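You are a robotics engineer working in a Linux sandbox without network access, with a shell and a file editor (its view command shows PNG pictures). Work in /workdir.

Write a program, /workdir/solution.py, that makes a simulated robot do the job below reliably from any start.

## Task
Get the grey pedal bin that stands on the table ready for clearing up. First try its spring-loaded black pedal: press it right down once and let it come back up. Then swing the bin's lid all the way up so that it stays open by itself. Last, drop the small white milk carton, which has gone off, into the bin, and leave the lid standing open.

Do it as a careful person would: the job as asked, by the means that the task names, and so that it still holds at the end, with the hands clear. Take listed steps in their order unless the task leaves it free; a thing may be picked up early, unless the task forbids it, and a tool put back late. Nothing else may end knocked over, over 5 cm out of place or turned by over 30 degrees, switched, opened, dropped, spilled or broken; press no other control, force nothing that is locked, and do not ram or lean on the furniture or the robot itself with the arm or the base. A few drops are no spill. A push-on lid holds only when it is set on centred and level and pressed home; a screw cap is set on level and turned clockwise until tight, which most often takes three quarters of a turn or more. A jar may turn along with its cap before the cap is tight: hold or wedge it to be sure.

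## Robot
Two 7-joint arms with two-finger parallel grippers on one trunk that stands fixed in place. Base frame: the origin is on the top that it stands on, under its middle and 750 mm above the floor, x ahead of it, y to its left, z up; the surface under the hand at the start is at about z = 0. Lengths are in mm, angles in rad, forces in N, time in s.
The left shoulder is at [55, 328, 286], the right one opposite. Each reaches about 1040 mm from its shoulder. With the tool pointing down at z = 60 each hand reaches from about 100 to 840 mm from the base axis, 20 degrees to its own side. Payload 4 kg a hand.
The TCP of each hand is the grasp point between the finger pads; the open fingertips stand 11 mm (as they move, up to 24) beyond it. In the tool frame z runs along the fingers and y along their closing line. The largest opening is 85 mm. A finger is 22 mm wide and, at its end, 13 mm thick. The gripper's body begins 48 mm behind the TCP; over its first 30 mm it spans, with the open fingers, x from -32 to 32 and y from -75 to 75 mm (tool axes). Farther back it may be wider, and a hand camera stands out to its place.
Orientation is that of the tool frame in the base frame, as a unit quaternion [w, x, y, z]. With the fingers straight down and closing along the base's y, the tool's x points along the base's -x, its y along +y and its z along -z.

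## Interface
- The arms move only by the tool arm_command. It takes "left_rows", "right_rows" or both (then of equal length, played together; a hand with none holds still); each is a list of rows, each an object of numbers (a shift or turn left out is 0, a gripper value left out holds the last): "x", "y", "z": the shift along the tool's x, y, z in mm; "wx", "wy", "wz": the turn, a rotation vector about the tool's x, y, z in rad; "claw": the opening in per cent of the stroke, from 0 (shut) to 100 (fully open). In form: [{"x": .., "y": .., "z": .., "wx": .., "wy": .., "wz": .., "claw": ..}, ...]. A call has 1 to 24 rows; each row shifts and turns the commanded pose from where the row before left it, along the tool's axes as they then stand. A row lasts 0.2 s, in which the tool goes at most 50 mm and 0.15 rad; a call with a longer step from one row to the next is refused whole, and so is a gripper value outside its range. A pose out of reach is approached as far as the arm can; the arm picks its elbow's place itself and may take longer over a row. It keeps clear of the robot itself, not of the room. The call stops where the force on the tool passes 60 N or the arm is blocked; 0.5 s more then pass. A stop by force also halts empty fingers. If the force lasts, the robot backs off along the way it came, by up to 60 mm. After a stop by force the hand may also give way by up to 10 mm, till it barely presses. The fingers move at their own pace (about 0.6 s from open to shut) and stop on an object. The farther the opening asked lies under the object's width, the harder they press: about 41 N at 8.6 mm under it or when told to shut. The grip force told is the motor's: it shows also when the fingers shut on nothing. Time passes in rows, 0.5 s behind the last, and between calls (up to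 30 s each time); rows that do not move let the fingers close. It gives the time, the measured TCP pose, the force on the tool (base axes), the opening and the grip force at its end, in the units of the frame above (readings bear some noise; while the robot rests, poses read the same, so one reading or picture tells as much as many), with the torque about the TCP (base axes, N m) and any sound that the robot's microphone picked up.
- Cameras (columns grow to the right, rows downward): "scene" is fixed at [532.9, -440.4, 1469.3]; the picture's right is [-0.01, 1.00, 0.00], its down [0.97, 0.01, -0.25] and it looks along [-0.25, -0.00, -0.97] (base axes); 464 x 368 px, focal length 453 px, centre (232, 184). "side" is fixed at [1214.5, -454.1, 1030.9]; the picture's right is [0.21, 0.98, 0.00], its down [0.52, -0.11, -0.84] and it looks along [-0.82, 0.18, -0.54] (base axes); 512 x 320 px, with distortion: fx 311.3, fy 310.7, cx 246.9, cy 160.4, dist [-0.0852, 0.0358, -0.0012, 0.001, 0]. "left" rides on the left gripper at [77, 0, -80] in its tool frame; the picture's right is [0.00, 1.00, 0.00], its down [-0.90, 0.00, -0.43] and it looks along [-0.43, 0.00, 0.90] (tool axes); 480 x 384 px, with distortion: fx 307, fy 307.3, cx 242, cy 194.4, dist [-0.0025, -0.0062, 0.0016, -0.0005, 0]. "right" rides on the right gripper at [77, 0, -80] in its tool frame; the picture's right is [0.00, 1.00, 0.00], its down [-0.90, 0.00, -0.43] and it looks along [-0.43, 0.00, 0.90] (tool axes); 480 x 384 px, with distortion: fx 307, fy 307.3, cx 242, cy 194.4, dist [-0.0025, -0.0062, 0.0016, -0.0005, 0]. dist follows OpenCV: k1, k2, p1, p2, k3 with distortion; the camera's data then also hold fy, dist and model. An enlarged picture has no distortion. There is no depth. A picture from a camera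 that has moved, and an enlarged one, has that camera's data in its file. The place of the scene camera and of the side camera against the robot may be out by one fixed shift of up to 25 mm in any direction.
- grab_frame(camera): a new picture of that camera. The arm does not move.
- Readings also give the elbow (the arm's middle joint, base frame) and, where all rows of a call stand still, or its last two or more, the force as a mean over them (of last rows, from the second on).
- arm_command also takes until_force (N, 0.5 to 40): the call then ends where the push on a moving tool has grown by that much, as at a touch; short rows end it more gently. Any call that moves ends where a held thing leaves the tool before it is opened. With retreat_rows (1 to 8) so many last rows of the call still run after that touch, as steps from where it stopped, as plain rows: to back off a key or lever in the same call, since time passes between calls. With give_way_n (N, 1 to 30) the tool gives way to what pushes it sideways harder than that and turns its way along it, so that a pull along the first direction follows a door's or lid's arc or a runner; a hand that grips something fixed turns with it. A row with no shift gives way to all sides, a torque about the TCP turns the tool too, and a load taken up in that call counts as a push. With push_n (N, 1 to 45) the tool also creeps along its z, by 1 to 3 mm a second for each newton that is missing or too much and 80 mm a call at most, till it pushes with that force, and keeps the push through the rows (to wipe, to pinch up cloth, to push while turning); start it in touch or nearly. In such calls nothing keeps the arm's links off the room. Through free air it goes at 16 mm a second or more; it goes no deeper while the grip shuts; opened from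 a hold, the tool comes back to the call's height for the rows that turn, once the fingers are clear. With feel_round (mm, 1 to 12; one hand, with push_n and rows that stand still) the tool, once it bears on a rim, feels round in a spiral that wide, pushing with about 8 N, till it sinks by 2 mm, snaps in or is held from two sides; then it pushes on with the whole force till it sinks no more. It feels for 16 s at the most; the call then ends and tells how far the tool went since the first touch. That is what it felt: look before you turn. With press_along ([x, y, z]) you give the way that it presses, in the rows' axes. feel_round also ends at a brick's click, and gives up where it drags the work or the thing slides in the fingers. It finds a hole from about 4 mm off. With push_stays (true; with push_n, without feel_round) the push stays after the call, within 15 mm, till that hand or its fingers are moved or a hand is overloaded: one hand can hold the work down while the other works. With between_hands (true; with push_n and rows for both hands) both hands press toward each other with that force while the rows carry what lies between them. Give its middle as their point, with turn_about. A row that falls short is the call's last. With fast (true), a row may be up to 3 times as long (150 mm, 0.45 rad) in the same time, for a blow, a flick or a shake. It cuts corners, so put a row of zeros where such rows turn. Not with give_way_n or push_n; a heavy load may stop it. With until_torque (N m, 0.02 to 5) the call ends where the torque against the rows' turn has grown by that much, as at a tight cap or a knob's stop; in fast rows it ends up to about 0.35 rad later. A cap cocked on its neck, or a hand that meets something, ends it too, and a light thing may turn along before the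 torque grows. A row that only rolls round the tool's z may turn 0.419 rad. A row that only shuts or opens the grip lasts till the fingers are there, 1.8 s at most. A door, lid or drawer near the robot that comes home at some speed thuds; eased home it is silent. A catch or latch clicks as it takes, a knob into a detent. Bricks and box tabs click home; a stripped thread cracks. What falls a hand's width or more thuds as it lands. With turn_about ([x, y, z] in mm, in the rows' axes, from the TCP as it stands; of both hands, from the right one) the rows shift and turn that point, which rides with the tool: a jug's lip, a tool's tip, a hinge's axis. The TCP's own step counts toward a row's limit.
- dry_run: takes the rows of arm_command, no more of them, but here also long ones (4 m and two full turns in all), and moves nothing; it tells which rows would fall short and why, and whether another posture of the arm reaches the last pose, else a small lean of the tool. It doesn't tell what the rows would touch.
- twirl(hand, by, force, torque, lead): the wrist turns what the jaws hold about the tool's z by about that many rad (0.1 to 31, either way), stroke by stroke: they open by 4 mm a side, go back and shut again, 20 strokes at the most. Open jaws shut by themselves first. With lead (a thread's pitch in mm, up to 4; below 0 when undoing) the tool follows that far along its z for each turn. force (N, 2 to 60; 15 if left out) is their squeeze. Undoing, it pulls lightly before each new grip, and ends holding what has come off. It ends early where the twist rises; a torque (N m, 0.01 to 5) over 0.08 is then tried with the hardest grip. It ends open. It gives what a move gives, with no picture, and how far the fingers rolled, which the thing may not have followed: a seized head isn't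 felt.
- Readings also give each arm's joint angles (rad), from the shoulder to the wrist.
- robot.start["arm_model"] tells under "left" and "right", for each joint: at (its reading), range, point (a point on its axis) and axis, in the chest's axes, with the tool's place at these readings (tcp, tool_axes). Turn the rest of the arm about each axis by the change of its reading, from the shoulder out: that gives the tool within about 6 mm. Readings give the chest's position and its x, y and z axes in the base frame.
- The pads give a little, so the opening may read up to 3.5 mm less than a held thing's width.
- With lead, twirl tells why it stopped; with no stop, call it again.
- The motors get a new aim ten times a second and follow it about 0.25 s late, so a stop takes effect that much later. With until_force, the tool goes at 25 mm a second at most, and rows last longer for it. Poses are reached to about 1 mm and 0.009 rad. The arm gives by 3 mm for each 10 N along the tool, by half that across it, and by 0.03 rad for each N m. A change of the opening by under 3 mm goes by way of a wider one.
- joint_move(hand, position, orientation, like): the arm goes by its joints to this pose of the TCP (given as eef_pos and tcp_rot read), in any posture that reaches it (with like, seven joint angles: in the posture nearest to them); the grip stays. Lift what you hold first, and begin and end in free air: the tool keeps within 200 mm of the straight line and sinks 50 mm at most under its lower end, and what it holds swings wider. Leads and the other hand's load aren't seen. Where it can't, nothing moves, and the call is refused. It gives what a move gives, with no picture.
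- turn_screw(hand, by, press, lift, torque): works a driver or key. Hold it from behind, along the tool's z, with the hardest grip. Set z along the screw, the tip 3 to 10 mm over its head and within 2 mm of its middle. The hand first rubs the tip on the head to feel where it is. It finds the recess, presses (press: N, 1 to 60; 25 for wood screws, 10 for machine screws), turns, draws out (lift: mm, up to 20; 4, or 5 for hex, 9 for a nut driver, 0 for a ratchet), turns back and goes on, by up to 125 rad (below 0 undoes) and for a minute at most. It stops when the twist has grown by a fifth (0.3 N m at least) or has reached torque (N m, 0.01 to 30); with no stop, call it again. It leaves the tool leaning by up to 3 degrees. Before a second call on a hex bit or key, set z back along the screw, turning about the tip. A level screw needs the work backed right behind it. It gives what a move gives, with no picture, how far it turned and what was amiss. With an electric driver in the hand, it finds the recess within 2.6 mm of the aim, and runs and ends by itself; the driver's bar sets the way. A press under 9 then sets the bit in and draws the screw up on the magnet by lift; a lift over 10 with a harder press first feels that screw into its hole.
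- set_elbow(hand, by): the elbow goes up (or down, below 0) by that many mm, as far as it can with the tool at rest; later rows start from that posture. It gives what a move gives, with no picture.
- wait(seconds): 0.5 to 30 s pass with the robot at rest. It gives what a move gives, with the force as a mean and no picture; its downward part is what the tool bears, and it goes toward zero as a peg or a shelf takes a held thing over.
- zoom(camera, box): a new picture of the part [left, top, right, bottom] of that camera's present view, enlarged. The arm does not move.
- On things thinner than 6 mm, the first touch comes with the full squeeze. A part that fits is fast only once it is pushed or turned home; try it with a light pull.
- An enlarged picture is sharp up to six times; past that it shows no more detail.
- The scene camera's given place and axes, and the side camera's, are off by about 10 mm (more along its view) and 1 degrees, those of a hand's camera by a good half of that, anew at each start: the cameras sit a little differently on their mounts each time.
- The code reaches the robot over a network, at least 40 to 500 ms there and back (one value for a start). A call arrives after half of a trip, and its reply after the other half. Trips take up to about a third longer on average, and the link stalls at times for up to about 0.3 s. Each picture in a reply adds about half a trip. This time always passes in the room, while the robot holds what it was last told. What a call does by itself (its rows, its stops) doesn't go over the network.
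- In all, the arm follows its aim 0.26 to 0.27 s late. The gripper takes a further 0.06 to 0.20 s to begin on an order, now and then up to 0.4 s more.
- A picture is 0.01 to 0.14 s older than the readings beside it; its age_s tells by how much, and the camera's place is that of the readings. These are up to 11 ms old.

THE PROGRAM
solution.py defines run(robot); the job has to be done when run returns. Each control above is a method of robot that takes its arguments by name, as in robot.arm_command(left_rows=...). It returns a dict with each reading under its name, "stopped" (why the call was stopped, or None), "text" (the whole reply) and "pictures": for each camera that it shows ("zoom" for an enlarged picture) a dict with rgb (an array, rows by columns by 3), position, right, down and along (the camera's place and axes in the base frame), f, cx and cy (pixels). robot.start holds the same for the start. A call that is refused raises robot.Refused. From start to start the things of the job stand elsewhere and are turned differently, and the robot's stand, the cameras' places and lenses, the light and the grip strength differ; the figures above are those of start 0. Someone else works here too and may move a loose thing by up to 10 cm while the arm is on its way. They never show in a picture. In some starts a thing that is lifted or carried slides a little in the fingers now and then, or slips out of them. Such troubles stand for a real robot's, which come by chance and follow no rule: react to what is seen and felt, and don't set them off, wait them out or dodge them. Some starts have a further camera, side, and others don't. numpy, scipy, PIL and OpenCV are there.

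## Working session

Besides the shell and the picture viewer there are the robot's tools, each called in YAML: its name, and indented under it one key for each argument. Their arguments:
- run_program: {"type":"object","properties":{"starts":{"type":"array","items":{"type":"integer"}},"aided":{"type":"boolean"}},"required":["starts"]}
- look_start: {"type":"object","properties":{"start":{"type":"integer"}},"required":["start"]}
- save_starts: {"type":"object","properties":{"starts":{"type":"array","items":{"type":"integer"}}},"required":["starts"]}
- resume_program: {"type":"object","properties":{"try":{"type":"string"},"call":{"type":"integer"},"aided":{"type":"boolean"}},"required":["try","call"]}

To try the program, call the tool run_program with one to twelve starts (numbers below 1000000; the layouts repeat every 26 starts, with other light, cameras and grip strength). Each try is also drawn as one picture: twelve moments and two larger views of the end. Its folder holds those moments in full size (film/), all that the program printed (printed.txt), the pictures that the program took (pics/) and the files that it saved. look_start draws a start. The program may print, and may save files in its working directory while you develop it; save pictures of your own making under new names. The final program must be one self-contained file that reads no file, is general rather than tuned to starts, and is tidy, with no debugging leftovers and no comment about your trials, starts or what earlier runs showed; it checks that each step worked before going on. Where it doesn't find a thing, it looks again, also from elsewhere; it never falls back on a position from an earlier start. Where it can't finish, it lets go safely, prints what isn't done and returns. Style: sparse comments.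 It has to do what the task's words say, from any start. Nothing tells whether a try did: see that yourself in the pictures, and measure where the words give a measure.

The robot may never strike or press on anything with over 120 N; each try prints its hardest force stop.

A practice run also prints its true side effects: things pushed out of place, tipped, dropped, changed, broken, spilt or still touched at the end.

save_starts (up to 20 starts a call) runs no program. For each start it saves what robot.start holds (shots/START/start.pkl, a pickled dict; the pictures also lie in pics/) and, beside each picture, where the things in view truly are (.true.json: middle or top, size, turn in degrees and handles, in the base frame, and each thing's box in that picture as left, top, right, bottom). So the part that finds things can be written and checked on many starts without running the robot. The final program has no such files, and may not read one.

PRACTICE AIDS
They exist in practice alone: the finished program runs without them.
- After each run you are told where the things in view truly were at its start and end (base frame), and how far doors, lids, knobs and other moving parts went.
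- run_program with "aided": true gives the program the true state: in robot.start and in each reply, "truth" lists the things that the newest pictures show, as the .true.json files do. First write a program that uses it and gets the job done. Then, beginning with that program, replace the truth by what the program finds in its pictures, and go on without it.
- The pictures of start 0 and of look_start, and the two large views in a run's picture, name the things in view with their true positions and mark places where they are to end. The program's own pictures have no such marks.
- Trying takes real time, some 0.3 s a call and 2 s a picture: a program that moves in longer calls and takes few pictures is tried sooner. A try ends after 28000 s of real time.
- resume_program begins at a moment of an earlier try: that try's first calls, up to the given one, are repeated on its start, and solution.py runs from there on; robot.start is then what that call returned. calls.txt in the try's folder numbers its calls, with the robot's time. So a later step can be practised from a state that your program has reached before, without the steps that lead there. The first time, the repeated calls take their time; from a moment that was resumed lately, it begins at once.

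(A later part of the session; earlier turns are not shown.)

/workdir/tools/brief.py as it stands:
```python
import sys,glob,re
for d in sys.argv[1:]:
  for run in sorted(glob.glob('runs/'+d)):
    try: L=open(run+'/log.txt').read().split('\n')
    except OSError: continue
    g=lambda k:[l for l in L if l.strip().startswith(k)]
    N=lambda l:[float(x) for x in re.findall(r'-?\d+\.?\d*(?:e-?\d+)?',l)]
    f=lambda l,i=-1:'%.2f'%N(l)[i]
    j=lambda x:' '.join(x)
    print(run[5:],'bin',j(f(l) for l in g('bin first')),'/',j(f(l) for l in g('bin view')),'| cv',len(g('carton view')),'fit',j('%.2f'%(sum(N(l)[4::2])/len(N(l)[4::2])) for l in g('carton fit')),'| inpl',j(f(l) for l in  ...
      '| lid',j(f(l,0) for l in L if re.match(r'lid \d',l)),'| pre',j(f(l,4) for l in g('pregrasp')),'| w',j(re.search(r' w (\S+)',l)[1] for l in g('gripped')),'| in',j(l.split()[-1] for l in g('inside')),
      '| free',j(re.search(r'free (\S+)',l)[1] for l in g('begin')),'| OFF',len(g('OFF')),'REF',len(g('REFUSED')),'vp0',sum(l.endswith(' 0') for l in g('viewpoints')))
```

run_program:
  starts: [182,183,184,186,187,188,190,191,192,193,195,204]

```text
start 182: the program ran to its end; ended at 233 s after 98 calls; force stops 0; side effects: none; picture: runs/026_start182/film.png
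truly, at the start (base frame, mm): pedal middle [250.0, -420.0, 39.0], turned to -0.0 degrees (shut 0.0, open 6.0); pedal bin lid middle [250.0, -569.0, 363.0], turned to -0.0 degrees (shut 0.0, open 94.0); milk carton middle [586.0, -48.0, 63.0], turned -155.0 degrees; spool of braid middle [330.0, 300.0, 11.0], turned -98.0 degrees; long wooden rule middle [410.0, 411.0, 2.0], turned 0.0 degrees; pedal bin middle [250.0, -570.0, 173.0], turned -180.0 degrees; sorting tray middle [530.0, 260.0, 18.0], turned -90.0 degrees; magnifying glass middle [320.0, 150.0, 9.0], turned -10.0 degrees; hook rig middle [555.0, -364.0, 0.0]; hook pouch middle [333.0, -131.0, 11.0]; hook rig middle [575.0, -353.0, 0.0]; empty pouch middle [505.0, -168.0, 2.0]
truly, at the end (base frame, mm): pedal middle [250.0, -420.0, 39.0], turned to -0.0 degrees (shut 0.0, open 6.0); pedal bin lid middle [250.0, -718.0, 474.0], turned to 94.0 degrees (shut 0.0, open 94.0); milk carton middle [310.0, -578.0, 90.0], turned 29.0 degrees; bin top [250.0, -570.0, 24.0], turned -180.0 degrees; spool of braid middle [330.0, 300.0, 11.0], turned -98.0 degrees; long wooden rule middle [410.0, 411.0, 2.0], turned 0.0 degrees; sorting tray middle [530.0, 260.0, 18.0], turned -90.0 degrees; magnifying glass middle [320.0, 150.0, 9.0], turned -10.0 degrees
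truly, parts that move: pedal turns from 0 (shut) to 6 (open) degrees: -0 at the start, -0 to 6.5 on the way, -0 at the end; pedal bin lid turns from 0 (shut) to 94 (open) degrees: -0 at the start, -0 to 94 on the way, 94 at the end
let go at [ 256.9 -569.2  358.2] 220.2 heard: thud
Done: the pedal was tried, the carton is in the bin and the lid stands open.
END t 232.1

start 183: the program ran to its end; ended at 198 s after 95 calls; force stops 0; side effects: none; picture: runs/026_start183/film.png
truly, at the start (base frame, mm): pedal middle [250.0, -420.0, 39.0], turned to -0.0 degrees (shut 0.0, open 6.0); pedal bin lid middle [250.0, -569.0, 363.0], turned to -0.0 degrees (shut 0.0, open 94.0); milk carton middle [567.0, 8.0, 62.0], turned -170.0 degrees; spool of braid middle [330.0, 300.0, 11.0], turned -98.0 degrees; long wooden rule middle [410.0, 411.0, 2.0], turned 0.0 degrees; pedal bin middle [250.0, -570.0, 173.0], turned -180.0 degrees; sorting tray middle [530.0, 260.0, 18.0], turned -90.0 degrees; magnifying glass middle [320.0, 150.0, 9.0], turned -10.0 degrees; hook rig middle [555.0, -364.0, 0.0]; hook pouch middle [333.0, -131.0, 11.0]; hook rig middle [575.0, -353.0, 0.0]; empty pouch middle [505.0, -168.0, 2.0]
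truly, at the end (base frame, mm): pedal middle [250.0, -420.0, 39.0], turned to -0.0 degrees (shut 0.0, open 6.0); pedal bin lid middle [250.0, -718.0, 474.0], turned to 94.0 degrees (shut 0.0, open 94.0); milk carton middle [214.0, -599.0, 53.0], turned 85.0 degrees; bin top [250.0, -570.0, 24.0], turned 180.0 degrees; spool of braid middle [330.0, 300.0, 11.0], turned -98.0 degrees; long wooden rule middle [410.0, 411.0, 2.0], turned 0.0 degrees; sorting tray middle [530.0, 260.0, 18.0], turned -90.0 degrees; magnifying glass middle [320.0, 150.0, 9.0], turned -10.0 degrees
truly, parts that move: pedal turns from 0 (shut) to 6 (open) degrees: -0 at the start, -0 to 6.5 on the way, -0 at the end; pedal bin lid turns from 0 (shut) to 94 (open) degrees: -0 at the start, -0 to 94 on the way, 94 at the end
let go at [ 232.3 -544.5  358.4] 186.6 heard: thud
Done: the pedal was tried, the carton is in the bin and the lid stands open.
END t 197.3

start 184: the program ran to its end; ended at 227 s after 98 calls; force stops 0; side effects: none; picture: runs/026_start184/film.png
truly, at the start (base frame, mm): pedal middle [250.0, -420.0, 39.0], turned to -0.0 degrees (shut 0.0, open 6.0); pedal bin lid middle [250.0, -569.0, 363.0], turned to -0.0 degrees (shut 0.0, open 94.0); milk carton middle [562.0, -98.0, 64.0], turned 57.0 degrees; spool of braid middle [330.0, 300.0, 11.0], turned -98.0 degrees; long wooden rule middle [410.0, 411.0, 2.0], turned 0.0 degrees; pedal bin middle [250.0, -570.0, 173.0], turned -180.0 degrees; sorting tray middle [530.0, 260.0, 18.0], turned -90.0 degrees; magnifying glass middle [320.0, 150.0, 9.0], turned -10.0 degrees; hook rig middle [555.0, -364.0, 0.0]; hook pouch middle [333.0, -131.0, 11.0]; hook rig middle [575.0,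 -353.0, 0.0]; empty pouch middle [505.0, -168.0, 2.0]
truly, at the end (base frame, mm): pedal middle [250.0, -420.0, 39.0], turned to -0.0 degrees (shut 0.0, open 6.0); pedal bin lid middle [250.0, -718.0, 474.0], turned to 94.0 degrees (shut 0.0, open 94.0); milk carton middle [257.0, -593.0, 86.0], turned 65.0 degrees; spool of braid middle [330.0, 300.0, 11.0], turned -98.0 degrees; long wooden rule middle [410.0, 411.0, 2.0], turned 0.0 degrees; sorting tray middle [530.0, 260.0, 18.0], turned -90.0 degrees; magnifying glass middle [320.0, 150.0, 9.0], turned -10.0 degrees
truly, parts that move: pedal turns from 0 (shut) to 6 (open) degrees: -0 at the start, -0 to 6.5 on the way, -0 at the end; pedal bin lid turns from 0 (shut) to 94 (open) degrees: -0 at the start, -0 to 94 on the way, 94 at the end
let go at [ 262.2 -562.4  357.3] 206.3 heard: thud
Done: the pedal was tried, the carton is in the bin and the lid stands open.
END t 226.2

start 186: the program ran to its end; ended at 237 s after 98 calls; force stops 0; side effects: none; picture: runs/026_start186/film.png
truly, at the start (base frame, mm): pedal middle [250.0, -420.0, 39.0], turned to -0.0 degrees (shut 0.0, open 6.0); pedal bin lid middle [250.0, -569.0, 363.0], turned to -0.0 degrees (shut 0.0, open 94.0); milk carton middle [507.0, 54.0, 62.0], turned 39.0 degrees; spool of braid middle [330.0, 300.0, 11.0], turned -98.0 degrees; long wooden rule middle [410.0, 411.0, 2.0], turned 0.0 degrees; pedal bin middle [250.0, -570.0, 173.0], turned -180.0 degrees; sorting tray middle [530.0, 260.0, 18.0], turned -90.0 degrees; magnifying glass middle [320.0, 150.0, 9.0], turned -10.0 degrees; hook rig middle [555.0, -364.0, 0.0]; hook pouch middle [333.0, -131.0, 11.0]; hook rig middle [575.0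, -353.0, 0.0]; empty pouch middle [505.0, -168.0, 2.0]
truly, at the end (base frame, mm): pedal middle [250.0, -420.0, 39.0], turned to -0.0 degrees (shut 0.0, open 6.0); pedal bin lid middle [250.0, -718.0, 474.0], turned to 94.0 degrees (shut 0.0, open 94.0); milk carton middle [296.0, -581.0, 53.0], turned -102.0 degrees; spool of braid middle [330.0, 300.0, 11.0], turned -98.0 degrees; long wooden rule middle [410.0, 411.0, 2.0], turned 0.0 degrees; sorting tray middle [530.0, 260.0, 18.0], turned -90.0 degrees; magnifying glass middle [320.0, 150.0, 9.0], turned -10.0 degrees
truly, parts that move: pedal turns from 0 (shut) to 6 (open) degrees: -0 at the start, -0 to 6.5 on the way, -0 at the end; pedal bin lid turns from 0 (shut) to 94 (open) degrees: -0 at the start, -0 to 94 on the way, 94 at the end
let go at [ 247.2 -555.7  356.7] 224.4 heard: thud
Done: the pedal was tried, the carton is in the bin and the lid stands open.
END t 236.6

start 187: the program ran to its end; ended at 188 s after 99 calls; force stops 0; side effects: none; picture: runs/026_start187/film.png
truly, at the start (base frame, mm): pedal middle [250.0, -420.0, 39.0], turned to -0.0 degrees (shut 0.0, open 6.0); pedal bin lid middle [250.0, -569.0, 363.0], turned to -0.0 degrees (shut 0.0, open 94.0); milk carton middle [455.0, -336.0, 62.0], turned -169.0 degrees; spool of braid middle [330.0, 300.0, 11.0], turned -98.0 degrees; long wooden rule middle [410.0, 411.0, 2.0], turned 0.0 degrees; pedal bin middle [250.0, -570.0, 173.0], turned -180.0 degrees; sorting tray middle [530.0, 260.0, 18.0], turned -90.0 degrees; magnifying glass middle [320.0, 150.0, 9.0], turned -10.0 degrees; hook rig middle [555.0, -364.0, 0.0]; hook pouch middle [333.0, -131.0, 11.0]; hook rig middle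 [575.0, -353.0, 0.0]; empty pouch middle [505.0, -168.0, 2.0]
truly, at the end (base frame, mm): pedal middle [250.0, -420.0, 39.0], turned to -0.0 degrees (shut 0.0, open 6.0); pedal bin lid middle [250.0, -718.0, 474.0], turned to 94.0 degrees (shut 0.0, open 94.0); milk carton middle [254.0, -614.0, 50.0], turned -175.0 degrees; spool of braid middle [330.0, 300.0, 11.0], turned -98.0 degrees; long wooden rule middle [410.0, 411.0, 2.0], turned 0.0 degrees; sorting tray middle [530.0, 260.0, 18.0], turned -90.0 degrees; magnifying glass middle [320.0, 150.0, 9.0], turned -10.0 degrees
truly, parts that move: pedal turns from 0 (shut) to 6 (open) degrees: -0 at the start, -0 to 6.5 on the way, -0 at the end; pedal bin lid turns from 0 (shut) to 94 (open) degrees: -0 at the start, -0 to 94 on the way, 94 at the end
let go at [ 245.6 -540.6  361. ] 180.2 heard: thud
Done: the pedal was tried, the carton is in the bin and the lid stands open.
END t 188.1

start 188: the program ran to its end; ended at 221 s after 98 calls; force stops 0; side effects: none; picture: runs/026_start188/film.png
truly, at the start (base frame, mm): pedal middle [250.0, -420.0, 39.0], turned to -0.0 degrees (shut 0.0, open 6.0); pedal bin lid middle [250.0, -569.0, 363.0], turned to -0.0 degrees (shut 0.0, open 94.0); milk carton middle [501.0, -7.0, 62.0], turned -39.0 degrees; spool of braid middle [330.0, 300.0, 11.0], turned -98.0 degrees; long wooden rule middle [410.0, 411.0, 2.0], turned 0.0 degrees; pedal bin middle [250.0, -570.0, 173.0], turned -180.0 degrees; sorting tray middle [530.0, 260.0, 18.0], turned -90.0 degrees; magnifying glass middle [320.0, 150.0, 9.0], turned -10.0 degrees; hook rig middle [555.0, -364.0, 0.0]; hook pouch middle [333.0, -131.0, 11.0]; hook rig middle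 [575.0, -353.0, 0.0]; empty pouch middle [505.0, -168.0, 2.0]
truly, at the end (base frame, mm): pedal middle [250.0, -420.0, 39.0], turned to -0.0 degrees (shut 0.0, open 6.0); pedal bin lid middle [250.0, -718.0, 474.0], turned to 94.0 degrees (shut 0.0, open 94.0); milk carton middle [234.0, -612.0, 50.0], turned 83.0 degrees; bin top [250.0, -570.0, 24.0], turned -180.0 degrees; spool of braid middle [330.0, 300.0, 11.0], turned -98.0 degrees; long wooden rule middle [410.0, 411.0, 2.0], turned 0.0 degrees; sorting tray middle [530.0, 260.0, 18.0], turned -90.0 degrees; magnifying glass middle [320.0, 150.0, 9.0], turned -10.0 degrees
truly, parts that move: pedal turns from 0 (shut) to 6 (open) degrees: -0 at the start, -0 to 6.5 on the way, -0 at the end; pedal bin lid turns from 0 (shut) to 94 (open) degrees: -0 at the start, -0 to 94 on the way, 94 at the end
let go at [ 243.8 -564.7  359.3] 210.4 heard: thud
Done: the pedal was tried, the carton is in the bin and the lid stands open.
END t 220.0

start 190: the program ran to its end; ended at 200 s after 98 calls; force stops 0; side effects: none; picture: runs/026_start190/film.png
truly, at the start (base frame, mm): pedal middle [250.0, -420.0, 39.0], turned to -0.0 degrees (shut 0.0, open 6.0); pedal bin lid middle [250.0, -569.0, 363.0], turned to -0.0 degrees (shut 0.0, open 94.0); milk carton middle [573.0, -114.0, 64.0], turned 123.0 degrees; spool of braid middle [330.0, 300.0, 11.0], turned -98.0 degrees; long wooden rule middle [410.0, 411.0, 2.0], turned 0.0 degrees; pedal bin middle [250.0, -570.0, 173.0], turned -180.0 degrees; sorting tray middle [530.0, 260.0, 18.0], turned -90.0 degrees; magnifying glass middle [320.0, 150.0, 9.0], turned -10.0 degrees; hook rig middle [555.0, -364.0, 0.0];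 hook pouch middle [333.0, -131.0, 11.0]; hook rig middle [575.0, -353.0, 0.0]; empty pouch middle [505.0, -168.0, 2.0]
truly, at the end (base frame, mm): pedal middle [250.0, -420.0, 39.0], turned to -0.0 degrees (shut 0.0, open 6.0); pedal bin lid middle [250.0, -718.0, 474.0], turned to 94.0 degrees (shut 0.0, open 94.0); milk carton middle [215.0, -600.0, 53.0], turned 124.0 degrees; spool of braid middle [330.0, 300.0, 11.0], turned -98.0 degrees; long wooden rule middle [410.0, 411.0, 2.0], turned 0.0 degrees; sorting tray middle [530.0, 260.0, 18.0], turned -90.0 degrees; magnifying glass middle [320.0, 150.0, 9.0], turned -10.0 degrees
truly, parts that move: pedal turns from 0 (shut) to 6 (open) degrees: -0 at the start, -0 to 6.5 on the way, -0 at the end; pedal bin lid turns from 0 (shut) to 94 (open) degrees: -0 at the start, -0 to 94 on the way, 94 at the end
let go at [ 249.1 -544.8  361.9] 188.1 heard: thud
Done: the pedal was tried, the carton is in the bin and the lid stands open.
END t 200.1

start 191: the program ran to its end; ended at 223 s after 97 calls; force stops 0; side effects: none; picture: runs/026_start191/film.png
truly, at the start (base frame, mm): pedal middle [250.0, -420.0, 39.0], turned to -0.0 degrees (shut 0.0, open 6.0); pedal bin lid middle [250.0, -569.0, 363.0], turned to -0.0 degrees (shut 0.0, open 94.0); milk carton middle [582.0, -9.0, 62.0], turned -161.0 degrees; spool of braid middle [330.0, 300.0, 11.0], turned -98.0 degrees; long wooden rule middle [410.0, 411.0, 2.0], turned 0.0 degrees; pedal bin middle [250.0, -570.0, 173.0], turned -180.0 degrees; sorting tray middle [530.0, 260.0, 18.0], turned -90.0 degrees; magnifying glass middle [320.0, 150.0, 9.0], turned -10.0 degrees; hook rig middle [555.0, -364.0, 0.0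]; hook pouch middle [333.0, -131.0, 11.0]; hook rig middle [575.0, -353.0, 0.0]; empty pouch middle [505.0, -168.0, 2.0]
truly, at the end (base frame, mm): pedal middle [250.0, -420.0, 39.0], turned to -0.0 degrees (shut 0.0, open 6.0); pedal bin lid middle [250.0, -718.0, 474.0], turned to 94.0 degrees (shut 0.0, open 94.0); milk carton middle [293.0, -564.0, 53.0], turned -55.0 degrees; spool of braid middle [330.0, 300.0, 11.0], turned -98.0 degrees; long wooden rule middle [410.0, 411.0, 2.0], turned 0.0 degrees; sorting tray middle [530.0, 260.0, 18.0], turned -90.0 degrees; magnifying glass middle [320.0, 150.0, 9.0], turned -10.0 degrees
truly, parts that move: pedal turns from 0 (shut) to 6 (open) degrees: -0 at the start, -0 to 6.5 on the way, -0 at the end; pedal bin lid turns from 0 (shut) to 94 (open) degrees: -0 at the start, -0 to 94 on the way, 94 at the end
let go at [ 254.7 -564.9  358.9] 205.1 heard: thud
Done: the pedal was tried, the carton is in the bin and the lid stands open.
END t 223.0

start 192: the program ran to its end; ended at 205 s after 99 calls; force stops 0; side effects: none; picture: runs/026_start192/film.png
truly, at the start (base frame, mm): pedal middle [250.0, -420.0, 39.0], turned to -0.0 degrees (shut 0.0, open 6.0); pedal bin lid middle [250.0, -569.0, 363.0], turned to -0.0 degrees (shut 0.0, open 94.0); milk carton middle [487.0, -71.0, 63.0], turned -134.0 degrees; spool of braid middle [330.0, 300.0, 11.0], turned -98.0 degrees; long wooden rule middle [410.0, 411.0, 2.0], turned 0.0 degrees; pedal bin middle [250.0, -570.0, 173.0], turned -180.0 degrees; sorting tray middle [530.0, 260.0, 18.0], turned -90.0 degrees; magnifying glass middle [320.0, 150.0, 9.0], turned -10.0 degrees; hook rig middle [555.0, -364.0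, 0.0]; hook pouch middle [333.0, -131.0, 11.0]; hook rig middle [575.0, -353.0, 0.0]; empty pouch middle [505.0, -169.0, 2.0]
truly, at the end (base frame, mm): pedal middle [250.0, -420.0, 39.0], turned to -0.0 degrees (shut 0.0, open 6.0); pedal bin lid middle [250.0, -718.0, 474.0], turned to 94.0 degrees (shut 0.0, open 94.0); milk carton middle [241.0, -631.0, 86.0], turned 72.0 degrees; bin top [250.0, -570.0, 24.0], turned 180.0 degrees; spool of braid middle [330.0, 300.0, 11.0], turned -98.0 degrees; long wooden rule middle [410.0, 411.0, 2.0], turned 0.0 degrees; sorting tray middle [530.0, 260.0, 18.0], turned -90.0 degrees; magnifying glass middle [320.0, 150.0, 9.0], turned -10.0 degrees
truly, parts that move: pedal turns from 0 (shut) to 6 (open) degrees: -0 at the start, -0 to 6.5 on the way, -0 at the end; pedal bin lid turns from 0 (shut) to 94 (open) degrees: -0 at the start, -0 to 94 on the way, 94 at the end
let go at [ 249.7 -559.7  358.8] 196.8 heard: thud
Done: the pedal was tried, the carton is in the bin and the lid stands open.
END t 204.6

start 193: the program ran to its end; ended at 245 s after 95 calls; force stops 0; side effects: none; picture: runs/026_start193/film.png
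truly, at the start (base frame, mm): pedal middle [250.0, -420.0, 39.0], turned to -0.0 degrees (shut 0.0, open 6.0); pedal bin lid middle [250.0, -569.0, 363.0], turned to -0.0 degrees (shut 0.0, open 94.0); milk carton middle [524.0, 16.0, 62.0], turned 97.0 degrees; spool of braid middle [330.0, 300.0, 11.0], turned -98.0 degrees; long wooden rule middle [410.0, 411.0, 2.0], turned 0.0 degrees; pedal bin middle [250.0, -570.0, 173.0], turned -180.0 degrees; sorting tray middle [530.0, 260.0, 18.0], turned -90.0 degrees; magnifying glass middle [320.0, 150.0, 9.0], turned -10.0 degrees; hook rig middle [555.0, -364.0, 0.0]; hook pouch middle [333.0, -131.0, 11.0]; hook rig middle [575.0, -353.0, 0.0]; empty pouch middle [505.0, -168.0, 2.0]
truly, at the end (base frame, mm): pedal middle [250.0, -420.0, 39.0], turned to -0.0 degrees (shut 0.0, open 6.0); pedal bin lid middle [250.0, -718.0, 474.0], turned to 94.0 degrees (shut 0.0, open 94.0); milk carton middle [290.0, -558.0, 50.0], turned 85.0 degrees; bin top [250.0, -570.0, 24.0], turned -180.0 degrees; spool of braid middle [330.0, 300.0, 11.0], turned -98.0 degrees; long wooden rule middle [410.0, 411.0, 2.0], turned 0.0 degrees; sorting tray middle [530.0, 260.0, 18.0], turned -90.0 degrees; magnifying glass middle [320.0, 150.0, 9.0], turned -10.0 degrees
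truly, parts that move: pedal turns from 0 (shut) to 6 (open) degrees: -0 at the start, -0 to 6.5 on the way, -0 at the end; pedal bin lid turns from 0 (shut) to 94 (open) degrees: -0 at the start, -0 to 94 on the way, 94 at the end
let go at [ 266.2 -545.1  356.4] 233.8 heard: thud
Done: the pedal was tried, the carton is in the bin and the lid stands open.
END t 243.6

start 195: the program ran to its end; ended at 198 s after 95 calls; force stops 0; side effects: none; picture: runs/026_start195/film.png
truly, at the start (base frame, mm): pedal middle [250.0, -420.0, 39.0], turned to -0.0 degrees (shut 0.0, open 6.0); pedal bin lid middle [250.0, -569.0, 363.0], turned to -0.0 degrees (shut 0.0, open 94.0); milk carton middle [505.0, -254.0, 63.0], turned 83.0 degrees; spool of braid middle [330.0, 300.0, 11.0], turned -98.0 degrees; long wooden rule middle [410.0, 411.0, 2.0], turned 0.0 degrees; pedal bin middle [250.0, -570.0, 173.0], turned -180.0 degrees; sorting tray middle [530.0, 260.0, 18.0], turned -90.0 degrees; magnifying glass middle [320.0, 150.0, 9.0], turned -10.0 degrees; hook rig middle [555.0, -364.0, 0.0]; hook pouch middle [333.0, -131.0, 11.0]; hook rig middle [575.0, -353.0, 0.0]; empty pouch middle [505.0, -167.0, 2.0]
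truly, at the end (base frame, mm): pedal middle [250.0, -420.0, 39.0], turned to -0.0 degrees (shut 0.0, open 6.0); pedal bin lid middle [250.0, -718.0, 474.0], turned to 94.0 degrees (shut 0.0, open 94.0); milk carton middle [262.0, -616.0, 53.0], turned -169.0 degrees; spool of braid middle [330.0, 300.0, 11.0], turned -98.0 degrees; long wooden rule middle [410.0, 411.0, 2.0], turned 0.0 degrees; sorting tray middle [530.0, 260.0, 18.0], turned -90.0 degrees; magnifying glass middle [320.0, 150.0, 9.0], turned -10.0 degrees
truly, parts that move: pedal turns from 0 (shut) to 6 (open) degrees: -0 at the start, -0 to 6.5 on the way, -0 at the end; pedal bin lid turns from 0 (shut) to 94 (open) degrees: -0 at the start, -0 to 94 on the way, 94 at the end
let go at [ 252.7 -566.5  359.8] 187.4 heard: thud
Done: the pedal was tried, the carton is in the bin and the lid stands open.
END t 197.9

start 204: the program ran to its end; ended at 279 s after 129 calls; force stops 0; side effects: none; picture: runs/026_start204/film.png
truly, at the start (base frame, mm): pedal middle [250.0, -420.0, 39.0], turned to -0.0 degrees (shut 0.0, open 6.0); pedal bin lid middle [250.0, -569.0, 363.0], turned to -0.0 degrees (shut 0.0, open 94.0); milk carton middle [342.0, -303.0, 62.0], turned 139.0 degrees; spool of braid middle [330.0, 300.0, 11.0], turned -98.0 degrees; long wooden rule middle [410.0, 411.0, 2.0], turned 0.0 degrees; pedal bin middle [250.0, -570.0, 173.0], turned -180.0 degrees; sorting tray middle [530.0, 260.0, 18.0], turned -90.0 degrees; magnifying glass middle [320.0, 150.0, 9.0], turned -10.0 degrees; hook rig middle [555.0, -364.0, 0.0]; hook pouch middle [333.0, -131.0, 11.0]; hook rig middle [575.0, -353.0, 0.0]; empty pouch middle [505.0, -168.0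, 2.0]
truly, at the end (base frame, mm): pedal middle [250.0, -420.0, 39.0], turned to -0.0 degrees (shut 0.0, open 6.0); pedal bin lid middle [250.0, -718.0, 474.0], turned to 94.0 degrees (shut 0.0, open 94.0); milk carton middle [293.0, -538.0, 88.0], turned -56.0 degrees; spool of braid middle [330.0, 300.0, 11.0], turned -98.0 degrees; long wooden rule middle [410.0, 411.0, 2.0], turned 0.0 degrees; sorting tray middle [530.0, 260.0, 18.0], turned -90.0 degrees; magnifying glass middle [320.0, 150.0, 9.0], turned -10.0 degrees
truly, parts that move: pedal turns from 0 (shut) to 6 (open) degrees: -0 at the start, -0 to 6.5 on the way, -0 at the end; pedal bin lid turns from 0 (shut) to 94 (open) degrees: -0 at the start, -0 to 94 on the way, 94 at the end
let go at [ 500.2 -302.4  162.6] 91.7 
let go at [ 225.2 -552.3  359.4] 270.1 heard: thud
Done: the pedal was tried, the carton is in the bin and the lid stands open.
END t 279.0
```

```bash
cd /workdir && python3 tools/brief.py '026*'; grep -h eased runs/026*/log.txt | sort | uniq -c
```

```text
026_start182 bin 0.86 / 0.84 0.80 | cv 4 fit 0.89 0.93 | inpl 0.68 0.63 | lid 0.80 0.78 | pre 0.76 | w 57.2 | in 3016 | free 22 19 88 33 | OFF 0 REF 0 vp0 0
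026_start183 bin 0.85 / 0.76 0.75 | cv 4 fit 0.80 0.92 | inpl 0.65 0.60 | lid 0.74 0.71 | pre 0.84 | w 56.6 | in 3416 | free 22 20 87 29 | OFF 0 REF 0 vp0 0
026_start184 bin 0.85 / 0.82 0.79 | cv 4 fit 0.73 0.79 | inpl 0.69 0.54 | lid 0.63 0.69 | pre 0.73 | w 57.3 | in 2328 | free 19 19 88 34 | OFF 0 REF 0 vp0 0
026_start186 bin 0.88 / 0.73 0.81 | cv 4 fit 0.70 0.81 | inpl 0.74 0.36 | lid 0.73 0.71 | pre 0.85 | w 57.3 | in 4200 | free 22 21 87 34 | OFF 0 REF 0 vp0 0
026_start187 bin 0.90 / 0.81 0.79 | cv 4 fit 0.89 0.90 | inpl 0.66 0.72 | lid 0.78 0.67 | pre 0.84 | w 57.0 | in 4552 | free 19 19 80 33 | OFF 0 REF 0 vp0 0
026_start188 bin 0.82 / 0.81 0.78 | cv 4 fit 0.90 0.91 | inpl 0.70 0.51 | lid 0.79 0.74 | pre 0.85 | w 57.4 | in 3444 | free 20 21 87 33 | OFF 0 REF 0 vp0 0
026_start190 bin 0.84 / 0.82 0.82 | cv 4 fit 0.84 0.75 | inpl 0.66 0.54 | lid 0.73 0.62 | pre 0.71 | w 58.1 | in 3372 | free 21 18 87 35 | OFF 0 REF 0 vp0 0
026_start191 bin 0.83 / 0.79 0.84 | cv 4 fit 0.93 0.94 | inpl 0.67 0.69 | lid 0.79 0.78 | pre 0.84 | w 57.3 | in 4964 | free 22 20 84 32 | OFF 0 REF 0 vp0 0
026_start192 bin 0.84 / 0.84 0.84 | cv 4 fit 0.86 0.86 | inpl 0.72 0.59 | lid 0.64 0.85 | pre 0.62 | w 57.4 | in 3908 | free 21 19 51 40 | OFF 0 REF 0 vp0 0
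026_start193 bin 0.82 / 0.76 0.85 | cv 4 fit 0.91 0.93 | inpl 0.63 0.61 | lid 0.84 0.71 | pre 0.92 | w 57.2 | in 5016 | free 19 19 87 32 | OFF 0 REF 0 vp0 0
026_start195 bin 0.83 / 0.81 0.85 | cv 4 fit 0.79 0.78 | inpl 0.69 0.59 | lid 0.68 0.71 | pre 0.77 | w 56.9 | in 4636 | free 21 18 87 40 | OFF 0 REF 0 vp0 0
026_start204 bin 0.80 / 0.84 0.75 | cv 8 fit 0.83 0.80 0.94 0.84 | inpl 0.72 0.54 | lid 0.77 0.67 | pre 0.72 0.97 | w 57.0 57.4 | in 4196 | free 72 45 23 19 80 31 | OFF 0 REF 0 vp0 0
     12 eased 
```

```bash
cd /workdir && cat tools/final.sh && bash tools/final.sh && wc solution.py && sed -n 1,420p solution.py
```

```text
#!/bin/bash
cd /workdir/dev; cat a_base.py b_kin.py c_world.py d_arm.py e_see.py f_find.py g_job.py | grep -v '# DEV$' > ../solution.py
 1247  7585 59468 solution.py
"""Pedal bin: try the pedal, swing the lid open, drop the milk carton in. Lengths in mm, base frame."""
from contextlib import suppress
from functools import partial

import cv2
import numpy as np
from scipy.ndimage import grey_dilation
from scipy.optimize import least_squares
from scipy.spatial.distance import cdist
from scipy.spatial.transform import Rotation

UP = np.array([0.0, 0.0, 1.0])
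DEG = np.pi / 180


class Failure(Exception):
    pass


def unit(v):
    v = np.asarray(v, float)
    return v / np.linalg.norm(v, axis=-1, keepdims=True)


def heading(angle):
    return np.array([np.cos(angle), np.sin(angle), 0.0])


def turn(axis, angle):
    return Rotation.from_rotvec(unit(axis) * angle).as_matrix()


def rotvec(R):
    return Rotation.from_matrix(R).as_rotvec()


def tool_frame(z, x):
    z = unit(z)
    x = unit(np.asarray(x, float) - z * np.dot(x, z))
    return np.column_stack([x, np.cross(z, x), z])


def leaning(bearing, tilt, roll):
    """Tool frames that point down, lean back toward the bearing by tilt and are rolled about the fingers."""
    angles = np.stack(np.broadcast_arrays(bearing, tilt - np.pi, roll), -1)
    return Rotation.from_euler("ZYZ", angles.reshape(-1, 3)).as_matrix().reshape(*angles.shape, 3)


# ---------------------------------------------------------------- arm model

# Spheres round the links: (joint, next joint, fraction of the way, radius).
LINK_SPHERES = [(0, 1, 0.0, 50), (0, 1, 1.0, 75), (1, 3, 0.18, 66), (1, 3, 0.34, 54), (1, 3, 0.5, 50),
                (1, 3, 0.66, 54), (1, 3, 0.83, 64), (1, 3, 1.0, 74), (3, 5, 0.22, 66), (3, 5, 0.42, 52),
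                (3, 5, 0.62, 44), (3, 5, 0.8, 50), (3, 5, 1.0, 62), (5, 6, 0.35, 50), (5, 6, 0.68, 44)]
ELBOW, WRIST, LINKS, FINGERS = 7, 12, len(LINK_SPHERES), 4


def tool_spheres(opening):
    """Spheres (x, y, z, radius) round gripper and camera in the tool frame; the fingers come last."""
    w = opening / 2
    tip = 24 - 13 * (opening / 85) ** 2
    return np.array([[0, 0, -145, 46], [0, 0, -110, 44], [0, 0, -76, 36], [52, 0, -122, 34], [80, 0, -94, 34],
                     [0, 42, -72, 28], [0, -42, -72, 28], [0, 28 + 0.6 * w, -42, 23], [0, -28 - 0.6 * w, -42, 23],
                     [0, w + 9, -14, 15], [0, -w - 9, -14, 15], [0, w + 4, tip - 11, 12], [0, -w - 4, tip - 11, 12]])


class Kinematics:
    def __init__(self, start, side):
        model = start["arm_model"][side]
        origin, axes = np.array(start["chest position"], float), np.array(start["chest axes"], float)
        self.rest = np.array(model["at"])
        self.low, self.high = np.array(model["range"]).T
        self.points = np.array(model["point"]) @ axes + origin
        self.axes = unit(np.array(model["axis"]) @ axes)
        self.tcp = np.array(model["tcp"]) @ axes + origin
        self.tool = Rotation.from_matrix((np.array(model["tool_axes"]) @ axes).T).as_matrix()
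        self.cross = np.array([np.cross(np.eye(3), a) for a in self.axes])
        self.shoulder = self.points[1]

    def forward(self, Q):
        """TCP, tool rotation, joint points and joint axes for a batch of postures."""
        d = np.atleast_2d(Q) - self.rest
        n = len(d)
        R, t = np.tile(np.eye(3), (n, 1, 1)), np.zeros((n, 3))
        points, axes = np.empty((n, 7, 3)), np.empty((n, 7, 3))
        for i, K in enumerate(self.cross):
            points[:, i], axes[:, i] = R @ self.points[i] + t, R @ self.axes[i]
            a = d[:, i, None, None]
            R = R @ (np.eye(3) + np.sin(a) * K + (1 - np.cos(a)) * (K @ K))
            t = points[:, i] - R @ self.points[i]
        return R @ self.tcp + t, R @ self.tool, points, axes

    def inverse(self, p, R, Q, margin=0.1, steps=40):
        """Damped least squares from the seeds Q; gives the postures and which of them got there."""
        low, high = self.low + margin, self.high - margin
        Q = np.clip(np.atleast_2d(Q), low, high)
        p, R = np.broadcast_to(p, (len(Q), 3)), np.broadcast_to(R, (len(Q), 3, 3))
        todo = np.arange(len(Q))
        for _ in range(steps):
            q = Q[todo]
            tcp, tool, points, axes = self.forward(q)
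            error = np.hstack([(p[todo] - tcp) / 300, rotvec(R[todo] @ tool.transpose(0, 2, 1))])
            far = np.linalg.norm(error, axis=1) > 1e-3
            todo, q, error = todo[far], q[far], error[far, :, None]
            if not len(todo):
                break
            J = np.concatenate([np.cross(axes, tcp[:, None] - points) / 300, axes], 2)[far]
            for _ in range(2):
                dq = (J @ np.linalg.solve(J.transpose(0, 2, 1) @ J + 1e-3 * np.eye(6), error))[..., 0]
                J = J * ~(((q <= low) & (dq < 0)) | ((q >= high) & (dq > 0)))[..., None]
            dq *= np.minimum(1, 0.6 / (np.abs(dq).max(1, keepdims=True) + 1e-9))
            Q[todo] = np.clip(q + dq, low, high)
        reached = np.ones(len(Q), bool)
        reached[todo] = False
        return Q, reached

    def slack(self, Q):
        return np.minimum(Q - self.low, self.high - Q).min(-1)

    def spheres(self, Q, on_tool):
        tcp, tool, points, _ = self.forward(Q)
        a, b, part, radii = np.array(LINK_SPHERES).T
        links = points[:, a.astype(int)] * (1 - part[:, None]) + points[:, b.astype(int)] * part[:, None]
        hand = tcp[:, None] + on_tool[:, :3] @ tool.transpose(0, 2, 1)
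        return np.concatenate([links, hand], 1), np.concatenate([radii, on_tool[:, 3]])


# ---------------------------------------------------------------- things and free space

BIN_RADIUS, WALL, BIN_HEIGHT, LID_TOP = 125.0, 122.5, 345.0, 380.0
HINGE = np.array([-125.0, 0.0, 349.0])
LID_OPEN = 94 * DEG
STANDING, LYING = (27.0, 22.0, 62.0), (62.0, 25.5, 27.0)
CLUTTER = 40.0


class Bin:
    """The bin's frame has its origin under the middle, x toward the pedal and z up."""

    def __init__(self, x, y, yaw):
        self.centre, self.yaw, self.R = np.array([x, y, 0.0]), yaw, turn(UP, yaw)
        self.front, self.pose = self.R[:, 0], np.array([x, y, 0.0, yaw])

    def point(self, local):
        return self.centre + np.asarray(local, float) @ self.R.T

    def local(self, points):
        return (points - self.centre) @ self.R

    def on_lid(self, local, angle):
        return self.point(HINGE + (np.asarray(local, float) - HINGE) @ turn([0, -1, 0], angle).T)


def cylinder_gap(radial, z, radius, bottom, top):
    a, b = radial - radius, np.maximum(z - top, bottom - z)
    return np.hypot(np.maximum(a, 0), np.maximum(b, 0)) + np.minimum(np.maximum(a, b), 0)


class Room:
    """What the arms keep clear of: the bin with its lid at any of some angles, and a spread round the carton."""

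    def __init__(self):
        self.bin, self.lids = None, (0.0,)
        self.carton, self.half, self.spread, self.fallen = np.zeros(4), STANDING, np.inf, False

    def bin_gap(self, C, lids=None):
        L = self.bin.local(C)
        gap = cylinder_gap(np.abs(np.hypot(L[..., 0], L[..., 1]) - 119), L[..., 2], 8, 0, BIN_HEIGHT + 2)
        for lid in lids or self.lids:
            x, y, z = np.moveaxis(HINGE + (L - HINGE) @ turn([0, -1, 0], lid), -1, 0)
            disc = cylinder_gap(np.hypot(x, y), z, BIN_RADIUS + 3, BIN_HEIGHT, LID_TOP)
            tab = cylinder_gap(np.hypot(x - 112, y), z, 45, BIN_HEIGHT, BIN_HEIGHT + 12)
            gap = np.minimum(gap, np.minimum(disc, tab))
        return gap

    def gaps(self, C, radii, lids=None, spread=np.inf):
        """Free distance of each sphere. As long as the bin is unknown, it may stand anywhere."""
        z = C[..., 2]
        gap = z - np.where(np.arange(len(radii)) < LINKS + 5, CLUTTER, 0)
        mast = np.hypot(C[..., 0] + 0.25 * z, C[..., 1])
        gap = np.minimum(gap, cylinder_gap(mast, z, 60, 0, 1000))
        if self.bin is None:
            own = np.hypot(C[..., 0] - 60, np.abs(C[..., 1]) - 330) < 130
            gap = np.minimum(gap, np.where(own, np.inf, z - LID_TOP))
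        else:
            gap = np.minimum(gap, self.bin_gap(C, lids))
        spread = min(spread, self.spread)
        if spread:
            beside = np.maximum(np.abs((C - self.carton[:3]) @ turn(UP, self.carton[3])) - self.half, 0)
            gap = np.minimum(gap, cylinder_gap(np.hypot(beside[..., 0], beside[..., 1]), z, spread, 0, 128))
        return gap - radii


# ---------------------------------------------------------------- moving

CAMERA = np.array([77.0, 0.0, -80.0])
SIGHT = unit([-0.33, 0.0, 0.94])
NO_LOAD = np.zeros((0, 4))
# The arm places its elbow itself, so the links round it need more room.
ELBOW_PLAY = np.interp(np.arange(LINKS), [1, ELBOW, WRIST], [0, 30, 0])


class Arm:
    def __init__(self, rig, side):
        self.rig, self.side, self.other = rig, side, None
        self.kin = Kinematics(rig.now, side)
        self.load, self.taken = NO_LOAD, None
        self.mount, self.doubt = np.zeros(6), MOUNT_DOUBT
        self.aim = self.p, self.R

    def read(self, key):
        return np.array(self.rig.now[f"{self.side}_{key}"], float)

    @property
    def q(self):
        return self.read("joint angles")

    @property
    def p(self):
        return self.read("eef_pos")

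    @property
    def R(self):
        return Rotation.from_quat(np.roll(self.read("tcp_rot"), -1)).as_matrix()

    @property
    def width(self):
        return float(self.read("gripper_width"))

    def body(self, Q=None, opening=None):
        hand = tool_spheres(np.clip(self.width if opening is None else opening, 0, 85))
        on_tool = np.vstack([hand[:-FINGERS], self.load, hand[-FINGERS:]])
        return self.kin.spheres(self.q if Q is None else Q, on_tool)

    def gaps(self, Q, opening=None, **room):
        """For each posture, how far each sphere is from the room, the other arm and the arm itself."""
        C, radii = self.body(Q, opening)
        gap = self.rig.room.gaps(C, radii, **room)
        gap[:, :2] = np.inf
        others, sizes = self.other.body()
        apart = cdist(C[:, 2:].reshape(-1, 3), others[0]) - sizes
        gap[:, 2:] = np.minimum(gap[:, 2:], apart.min(1).reshape(len(C), -1) - radii[2:] - 40)
        trunk = np.concatenate([C[:, :1] * [1, 1, 0.4], C[:, :5]], 1)
        apart = np.linalg.norm(C[:, WRIST:, None] - trunk[:, None], axis=-1) - np.r_[50, radii[:5]]
        gap[:, WRIST:] = np.minimum(gap[:, WRIST:], apart.min(2) - radii[WRIST:])
        gap[:, :LINKS] -= ELBOW_PLAY
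        # An elbow swung far down round the line from shoulder to wrist counts as blocked.
        line = unit(C[:, WRIST] - C[:, 1])
        elbow, top = unit(np.cross(line, C[:, ELBOW] - C[:, 1])), unit(np.cross(line, UP))
        gap[:, 0] = 40 + 8 * (70 - np.arccos(np.clip((elbow * top).sum(1), -1, 1)) / DEG)
        return gap

    def clearance(self, Q, touching=False, **options):
        return self.gaps(Q, **options)[:, :-FINGERS if touching else None].min(1)

    def effort(self, Q):
        """Cost of a posture: the way there, a low or straight elbow, joints near their ends."""
        elbow = self.kin.forward(Q)[2][:, 3, 2]
        return (np.abs(Q - self.q) @ [1, 1, 1, 1, 0.7, 0.7, 0.4] + np.maximum(480 - elbow, 0) / 80
                + 10 * np.maximum(0.7 - np.abs(Q[:, 3]), 0) + 10 * np.maximum(0.3 - self.kin.slack(Q), 0))

    def postures(self, p, R, seeds, margin=0.15):
        """Postures that reach the given poses, with the index of the pose for each."""
        p, R = np.reshape(p, (-1, 3)), np.reshape(R, (-1, 3, 3))
        wrist = np.linalg.norm(p - 310 * R[:, :, 2] - self.kin.shoulder, axis=1)
        index = np.repeat(np.flatnonzero((wrist > 240) & (wrist < 730)), seeds)
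        if not len(index):
            return np.zeros((0, 7)), index
        Q = self.rig.rng.uniform(self.kin.low, self.kin.high, (len(index), 7)) * [1, 0.5, 1, 1, 1, 0.9, 1]
        Q[1::2] = self.q + self.rig.rng.normal(0, 0.6, Q[1::2].shape)
        Q[::seeds] = self.q
        Q, reached = self.kin.inverse(p[index], R[index], Q, margin)
        return Q[reached], index[reached]

    def tracks(self, Q, P, R, clearance):
        """Postures along the tool paths P, R from the postures Q on, and the least clearance on each path."""
        track, free = np.repeat(Q[:, None], P.shape[1], 1), clearance(0, Q)
        for k in range(1, P.shape[1]):
            on = np.flatnonzero(free > -20)
            if len(on):
                track[on, k], reached = self.kin.inverse(P[on, k], R[on, k], track[on, k - 1], 0.1, 8)
                free[on] = np.where(reached, np.minimum(free[on], clearance(k, track[on, k])), -np.inf)
        return track, free

    def route(self, goal, margin=35.0, lean=None, tries=300):
        """Free postures from here to the goal (RRT-connect, then shortened), or None."""
        start, rng = self.q, self.rig.rng
        ends = self.gaps(np.array([start, goal])) - 2

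        def free_part(a, b):
            Q = np.linspace(a, b, int(np.abs(b - a).max() / 0.03) + 2)
            away = np.linalg.norm(Q[:, None] - [start, goal], axis=2)
            good = (self.gaps(Q) >= np.minimum(margin, (ends + 30 * away[..., None]).min(1))).all(1)
            if lean is not None:
                good &= -self.kin.forward(Q)[1][:, 2, 2] > np.cos(lean)
            return (b, True) if good.all() else (Q[max(np.argmin(good) - 3, 0)], False)

        def grow(tree, target):
            k = int(np.argmin(np.linalg.norm(np.array([n[0] for n in tree]) - target, axis=1)))
            node, arrived = free_part(tree[k][0], target)
            tree.append((node, tree[k]))
            return arrived

        def branch(node):
            return branch(node[1]) + [node[0]] if node else []

        trees = [[(start, None)], [(goal, None)]]
        joined = grow(trees[0], goal)
        for k in range(tries):
            if joined:
                break
            sample = start + (goal - start) * rng.random() + rng.normal(0, 0.25 + k / 250, 7)
            grow(trees[k % 2], np.clip(sample, self.kin.low + 0.15, self.kin.high - 0.15))
            joined = grow(trees[1 - k % 2], trees[k % 2][-1][0])
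        if not joined:
            return None
        path = branch(trees[0][-1]) + branch(trees[1][-1])[-2::-1]
        for _ in range(3 if len(path) > 2 else 0):
            dense = [a + (b - a) * t for a, b in zip(path, path[1:]) for t in (0, 0.25, 0.5, 0.75)] + [goal]
            path, i = [dense[0]], 0
            while i < len(dense) - 1:
                i = next(j for j in range(len(dense) - 1, i, -1) if j == i + 1 or free_part(dense[i], dense[j])[1])
                path.append(dense[i])
        return path

    def hops(self, a, b):
        """Splits a joint move till the tool stays near the straight line."""
        tcp = self.kin.forward(np.linspace(a, b, 9))[0]
        bulge = np.linalg.norm(tcp - np.linspace(tcp[0], tcp[-1], 9), axis=1).max()
        if bulge < 50 and min(tcp[0, 2], tcp[-1, 2]) - tcp[:, 2].min() < 20 and np.abs(b - a)[:6].max() < 1.1:
            return [b]
        return self.hops(a, (a + b) / 2) + self.hops((a + b) / 2, b)

    def hop(self, q):
        tcp, tool, _, _ = self.kin.forward(q)
        quaternion = np.roll(Rotation.from_matrix(tool[0]).as_quat(), 1)
        try:
            stopped = self.rig.call("joint_move", hand=self.side, position=tcp[0].tolist(),
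                                    orientation=quaternion.tolist(), like=q.tolist())
        except self.rig.robot.Refused:
            return False
        self.aim = (self.p, self.R) if stopped else (tcp[0], tool[0])
        return not stopped and np.abs(self.body()[0] - self.body(q)[0]).max() < 30

    def travel(self, goal, **limits):
        """Goes to a posture through free air; tells whether it got there."""
        for _ in range(2):
            holding, path = self.holding, self.route(goal, **limits)
            if path is None:
                return False
            if all(self.hop(q) for a, b in zip(path, path[1:]) for q in self.hops(a, b)):
                return True
            if holding and not self.holding:
                return False
        return False

    def begin(self, P, R, cost, clearance, least, **limits):
        """Goes to the beginning of the best tool path that the arm can follow freely; gives its index or None."""
        Q, index = self.postures(P[:, 0], R[:, 0], 6)
        if not len(index):
            return None
        track, free = self.tracks(Q, P[index], R[index], clearance)
        total = (cost[index] + self.effort(Q) + 2 * np.abs(np.diff(track, axis=1)).sum((1, 2))
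                 - np.minimum(free, least + 15) - 40 * np.minimum(self.kin.slack(track).min(1), 0.4))
        holding, left = self.holding, free > least
        for _ in range(6):
            if not left.any() or holding != self.holding:
                break
            k = np.flatnonzero(left)[total[left].argmin()]
            path = index[k:k + 1]
            if self.travel(Q[k], **limits) and self.tracks(self.q[None], P[path], R[path], clearance)[1] > least - 10:
                return index[k]
            left &= np.abs(Q - Q[k]).max(1) > 0.25
        return None

    def follow(self, poses, step=30.0, **options):
        """Straight moves of the tool through the poses; gives the reason for a stop, or None."""
        (p, R), rows = self.aim, []
        for goal, goal_R in poses:
            spin, shift = rotvec(R.T @ goal_R), goal - p
            n = int(max(np.linalg.norm(shift) / step, np.linalg.norm(spin) / 0.1)) + 1
            for _ in range(n):
                rows.append(dict(zip(("x", "y", "z", "wx", "wy", "wz"), (np.r_[R.T @ shift, spin] / n).tolist())))
                R = R @ Rotation.from_rotvec(spin / n).as_matrix()
            p = goal
        for k in range(0, len(rows), 24):
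            stopped = self.rig.call("arm_command", **{f"{self.side}_rows": rows[k:k + 24]}, **options)
            if stopped:
                self.aim = self.p, self.R
                return stopped
        self.aim = (p, R) if np.linalg.norm(p - self.p) < 15 else (self.p, self.R)
        return None

    def shift(self, by, **options):
        return self.follow([(self.aim[0] + by, self.aim[1])], **options)

    def grip(self, opening):
        self.rig.call("arm_command", **{f"{self.side}_rows": [{"claw": float(np.clip(opening / 0.85, 0, 100))}]})

    @property
    def holding(self):
        return len(self.load) > 0


class Rig:
    """The robot with its newest readings."""

    def __init__(self, robot):
        self.robot, self.now = robot, robot.start
        self.fixed_cameras = [camera for camera in ("scene", "side") if camera in robot.start["pictures"]]
        self.room = Room()
        self.rng = np.random.default_rng(0)
        self.arms = [Arm(self, "left"), Arm(self, "right")]
        self.arms[0].other, self.arms[1].other = self.arms[::-1]

    def call(self, name, **args):
        self.now = getattr(self.robot, name)(**args)
        stopped = self.now["stopped"]
        for arm in self.arms:
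            if arm.holding and (not 30 < arm.width < 78 or "left the tool" in (stopped or "")):
```

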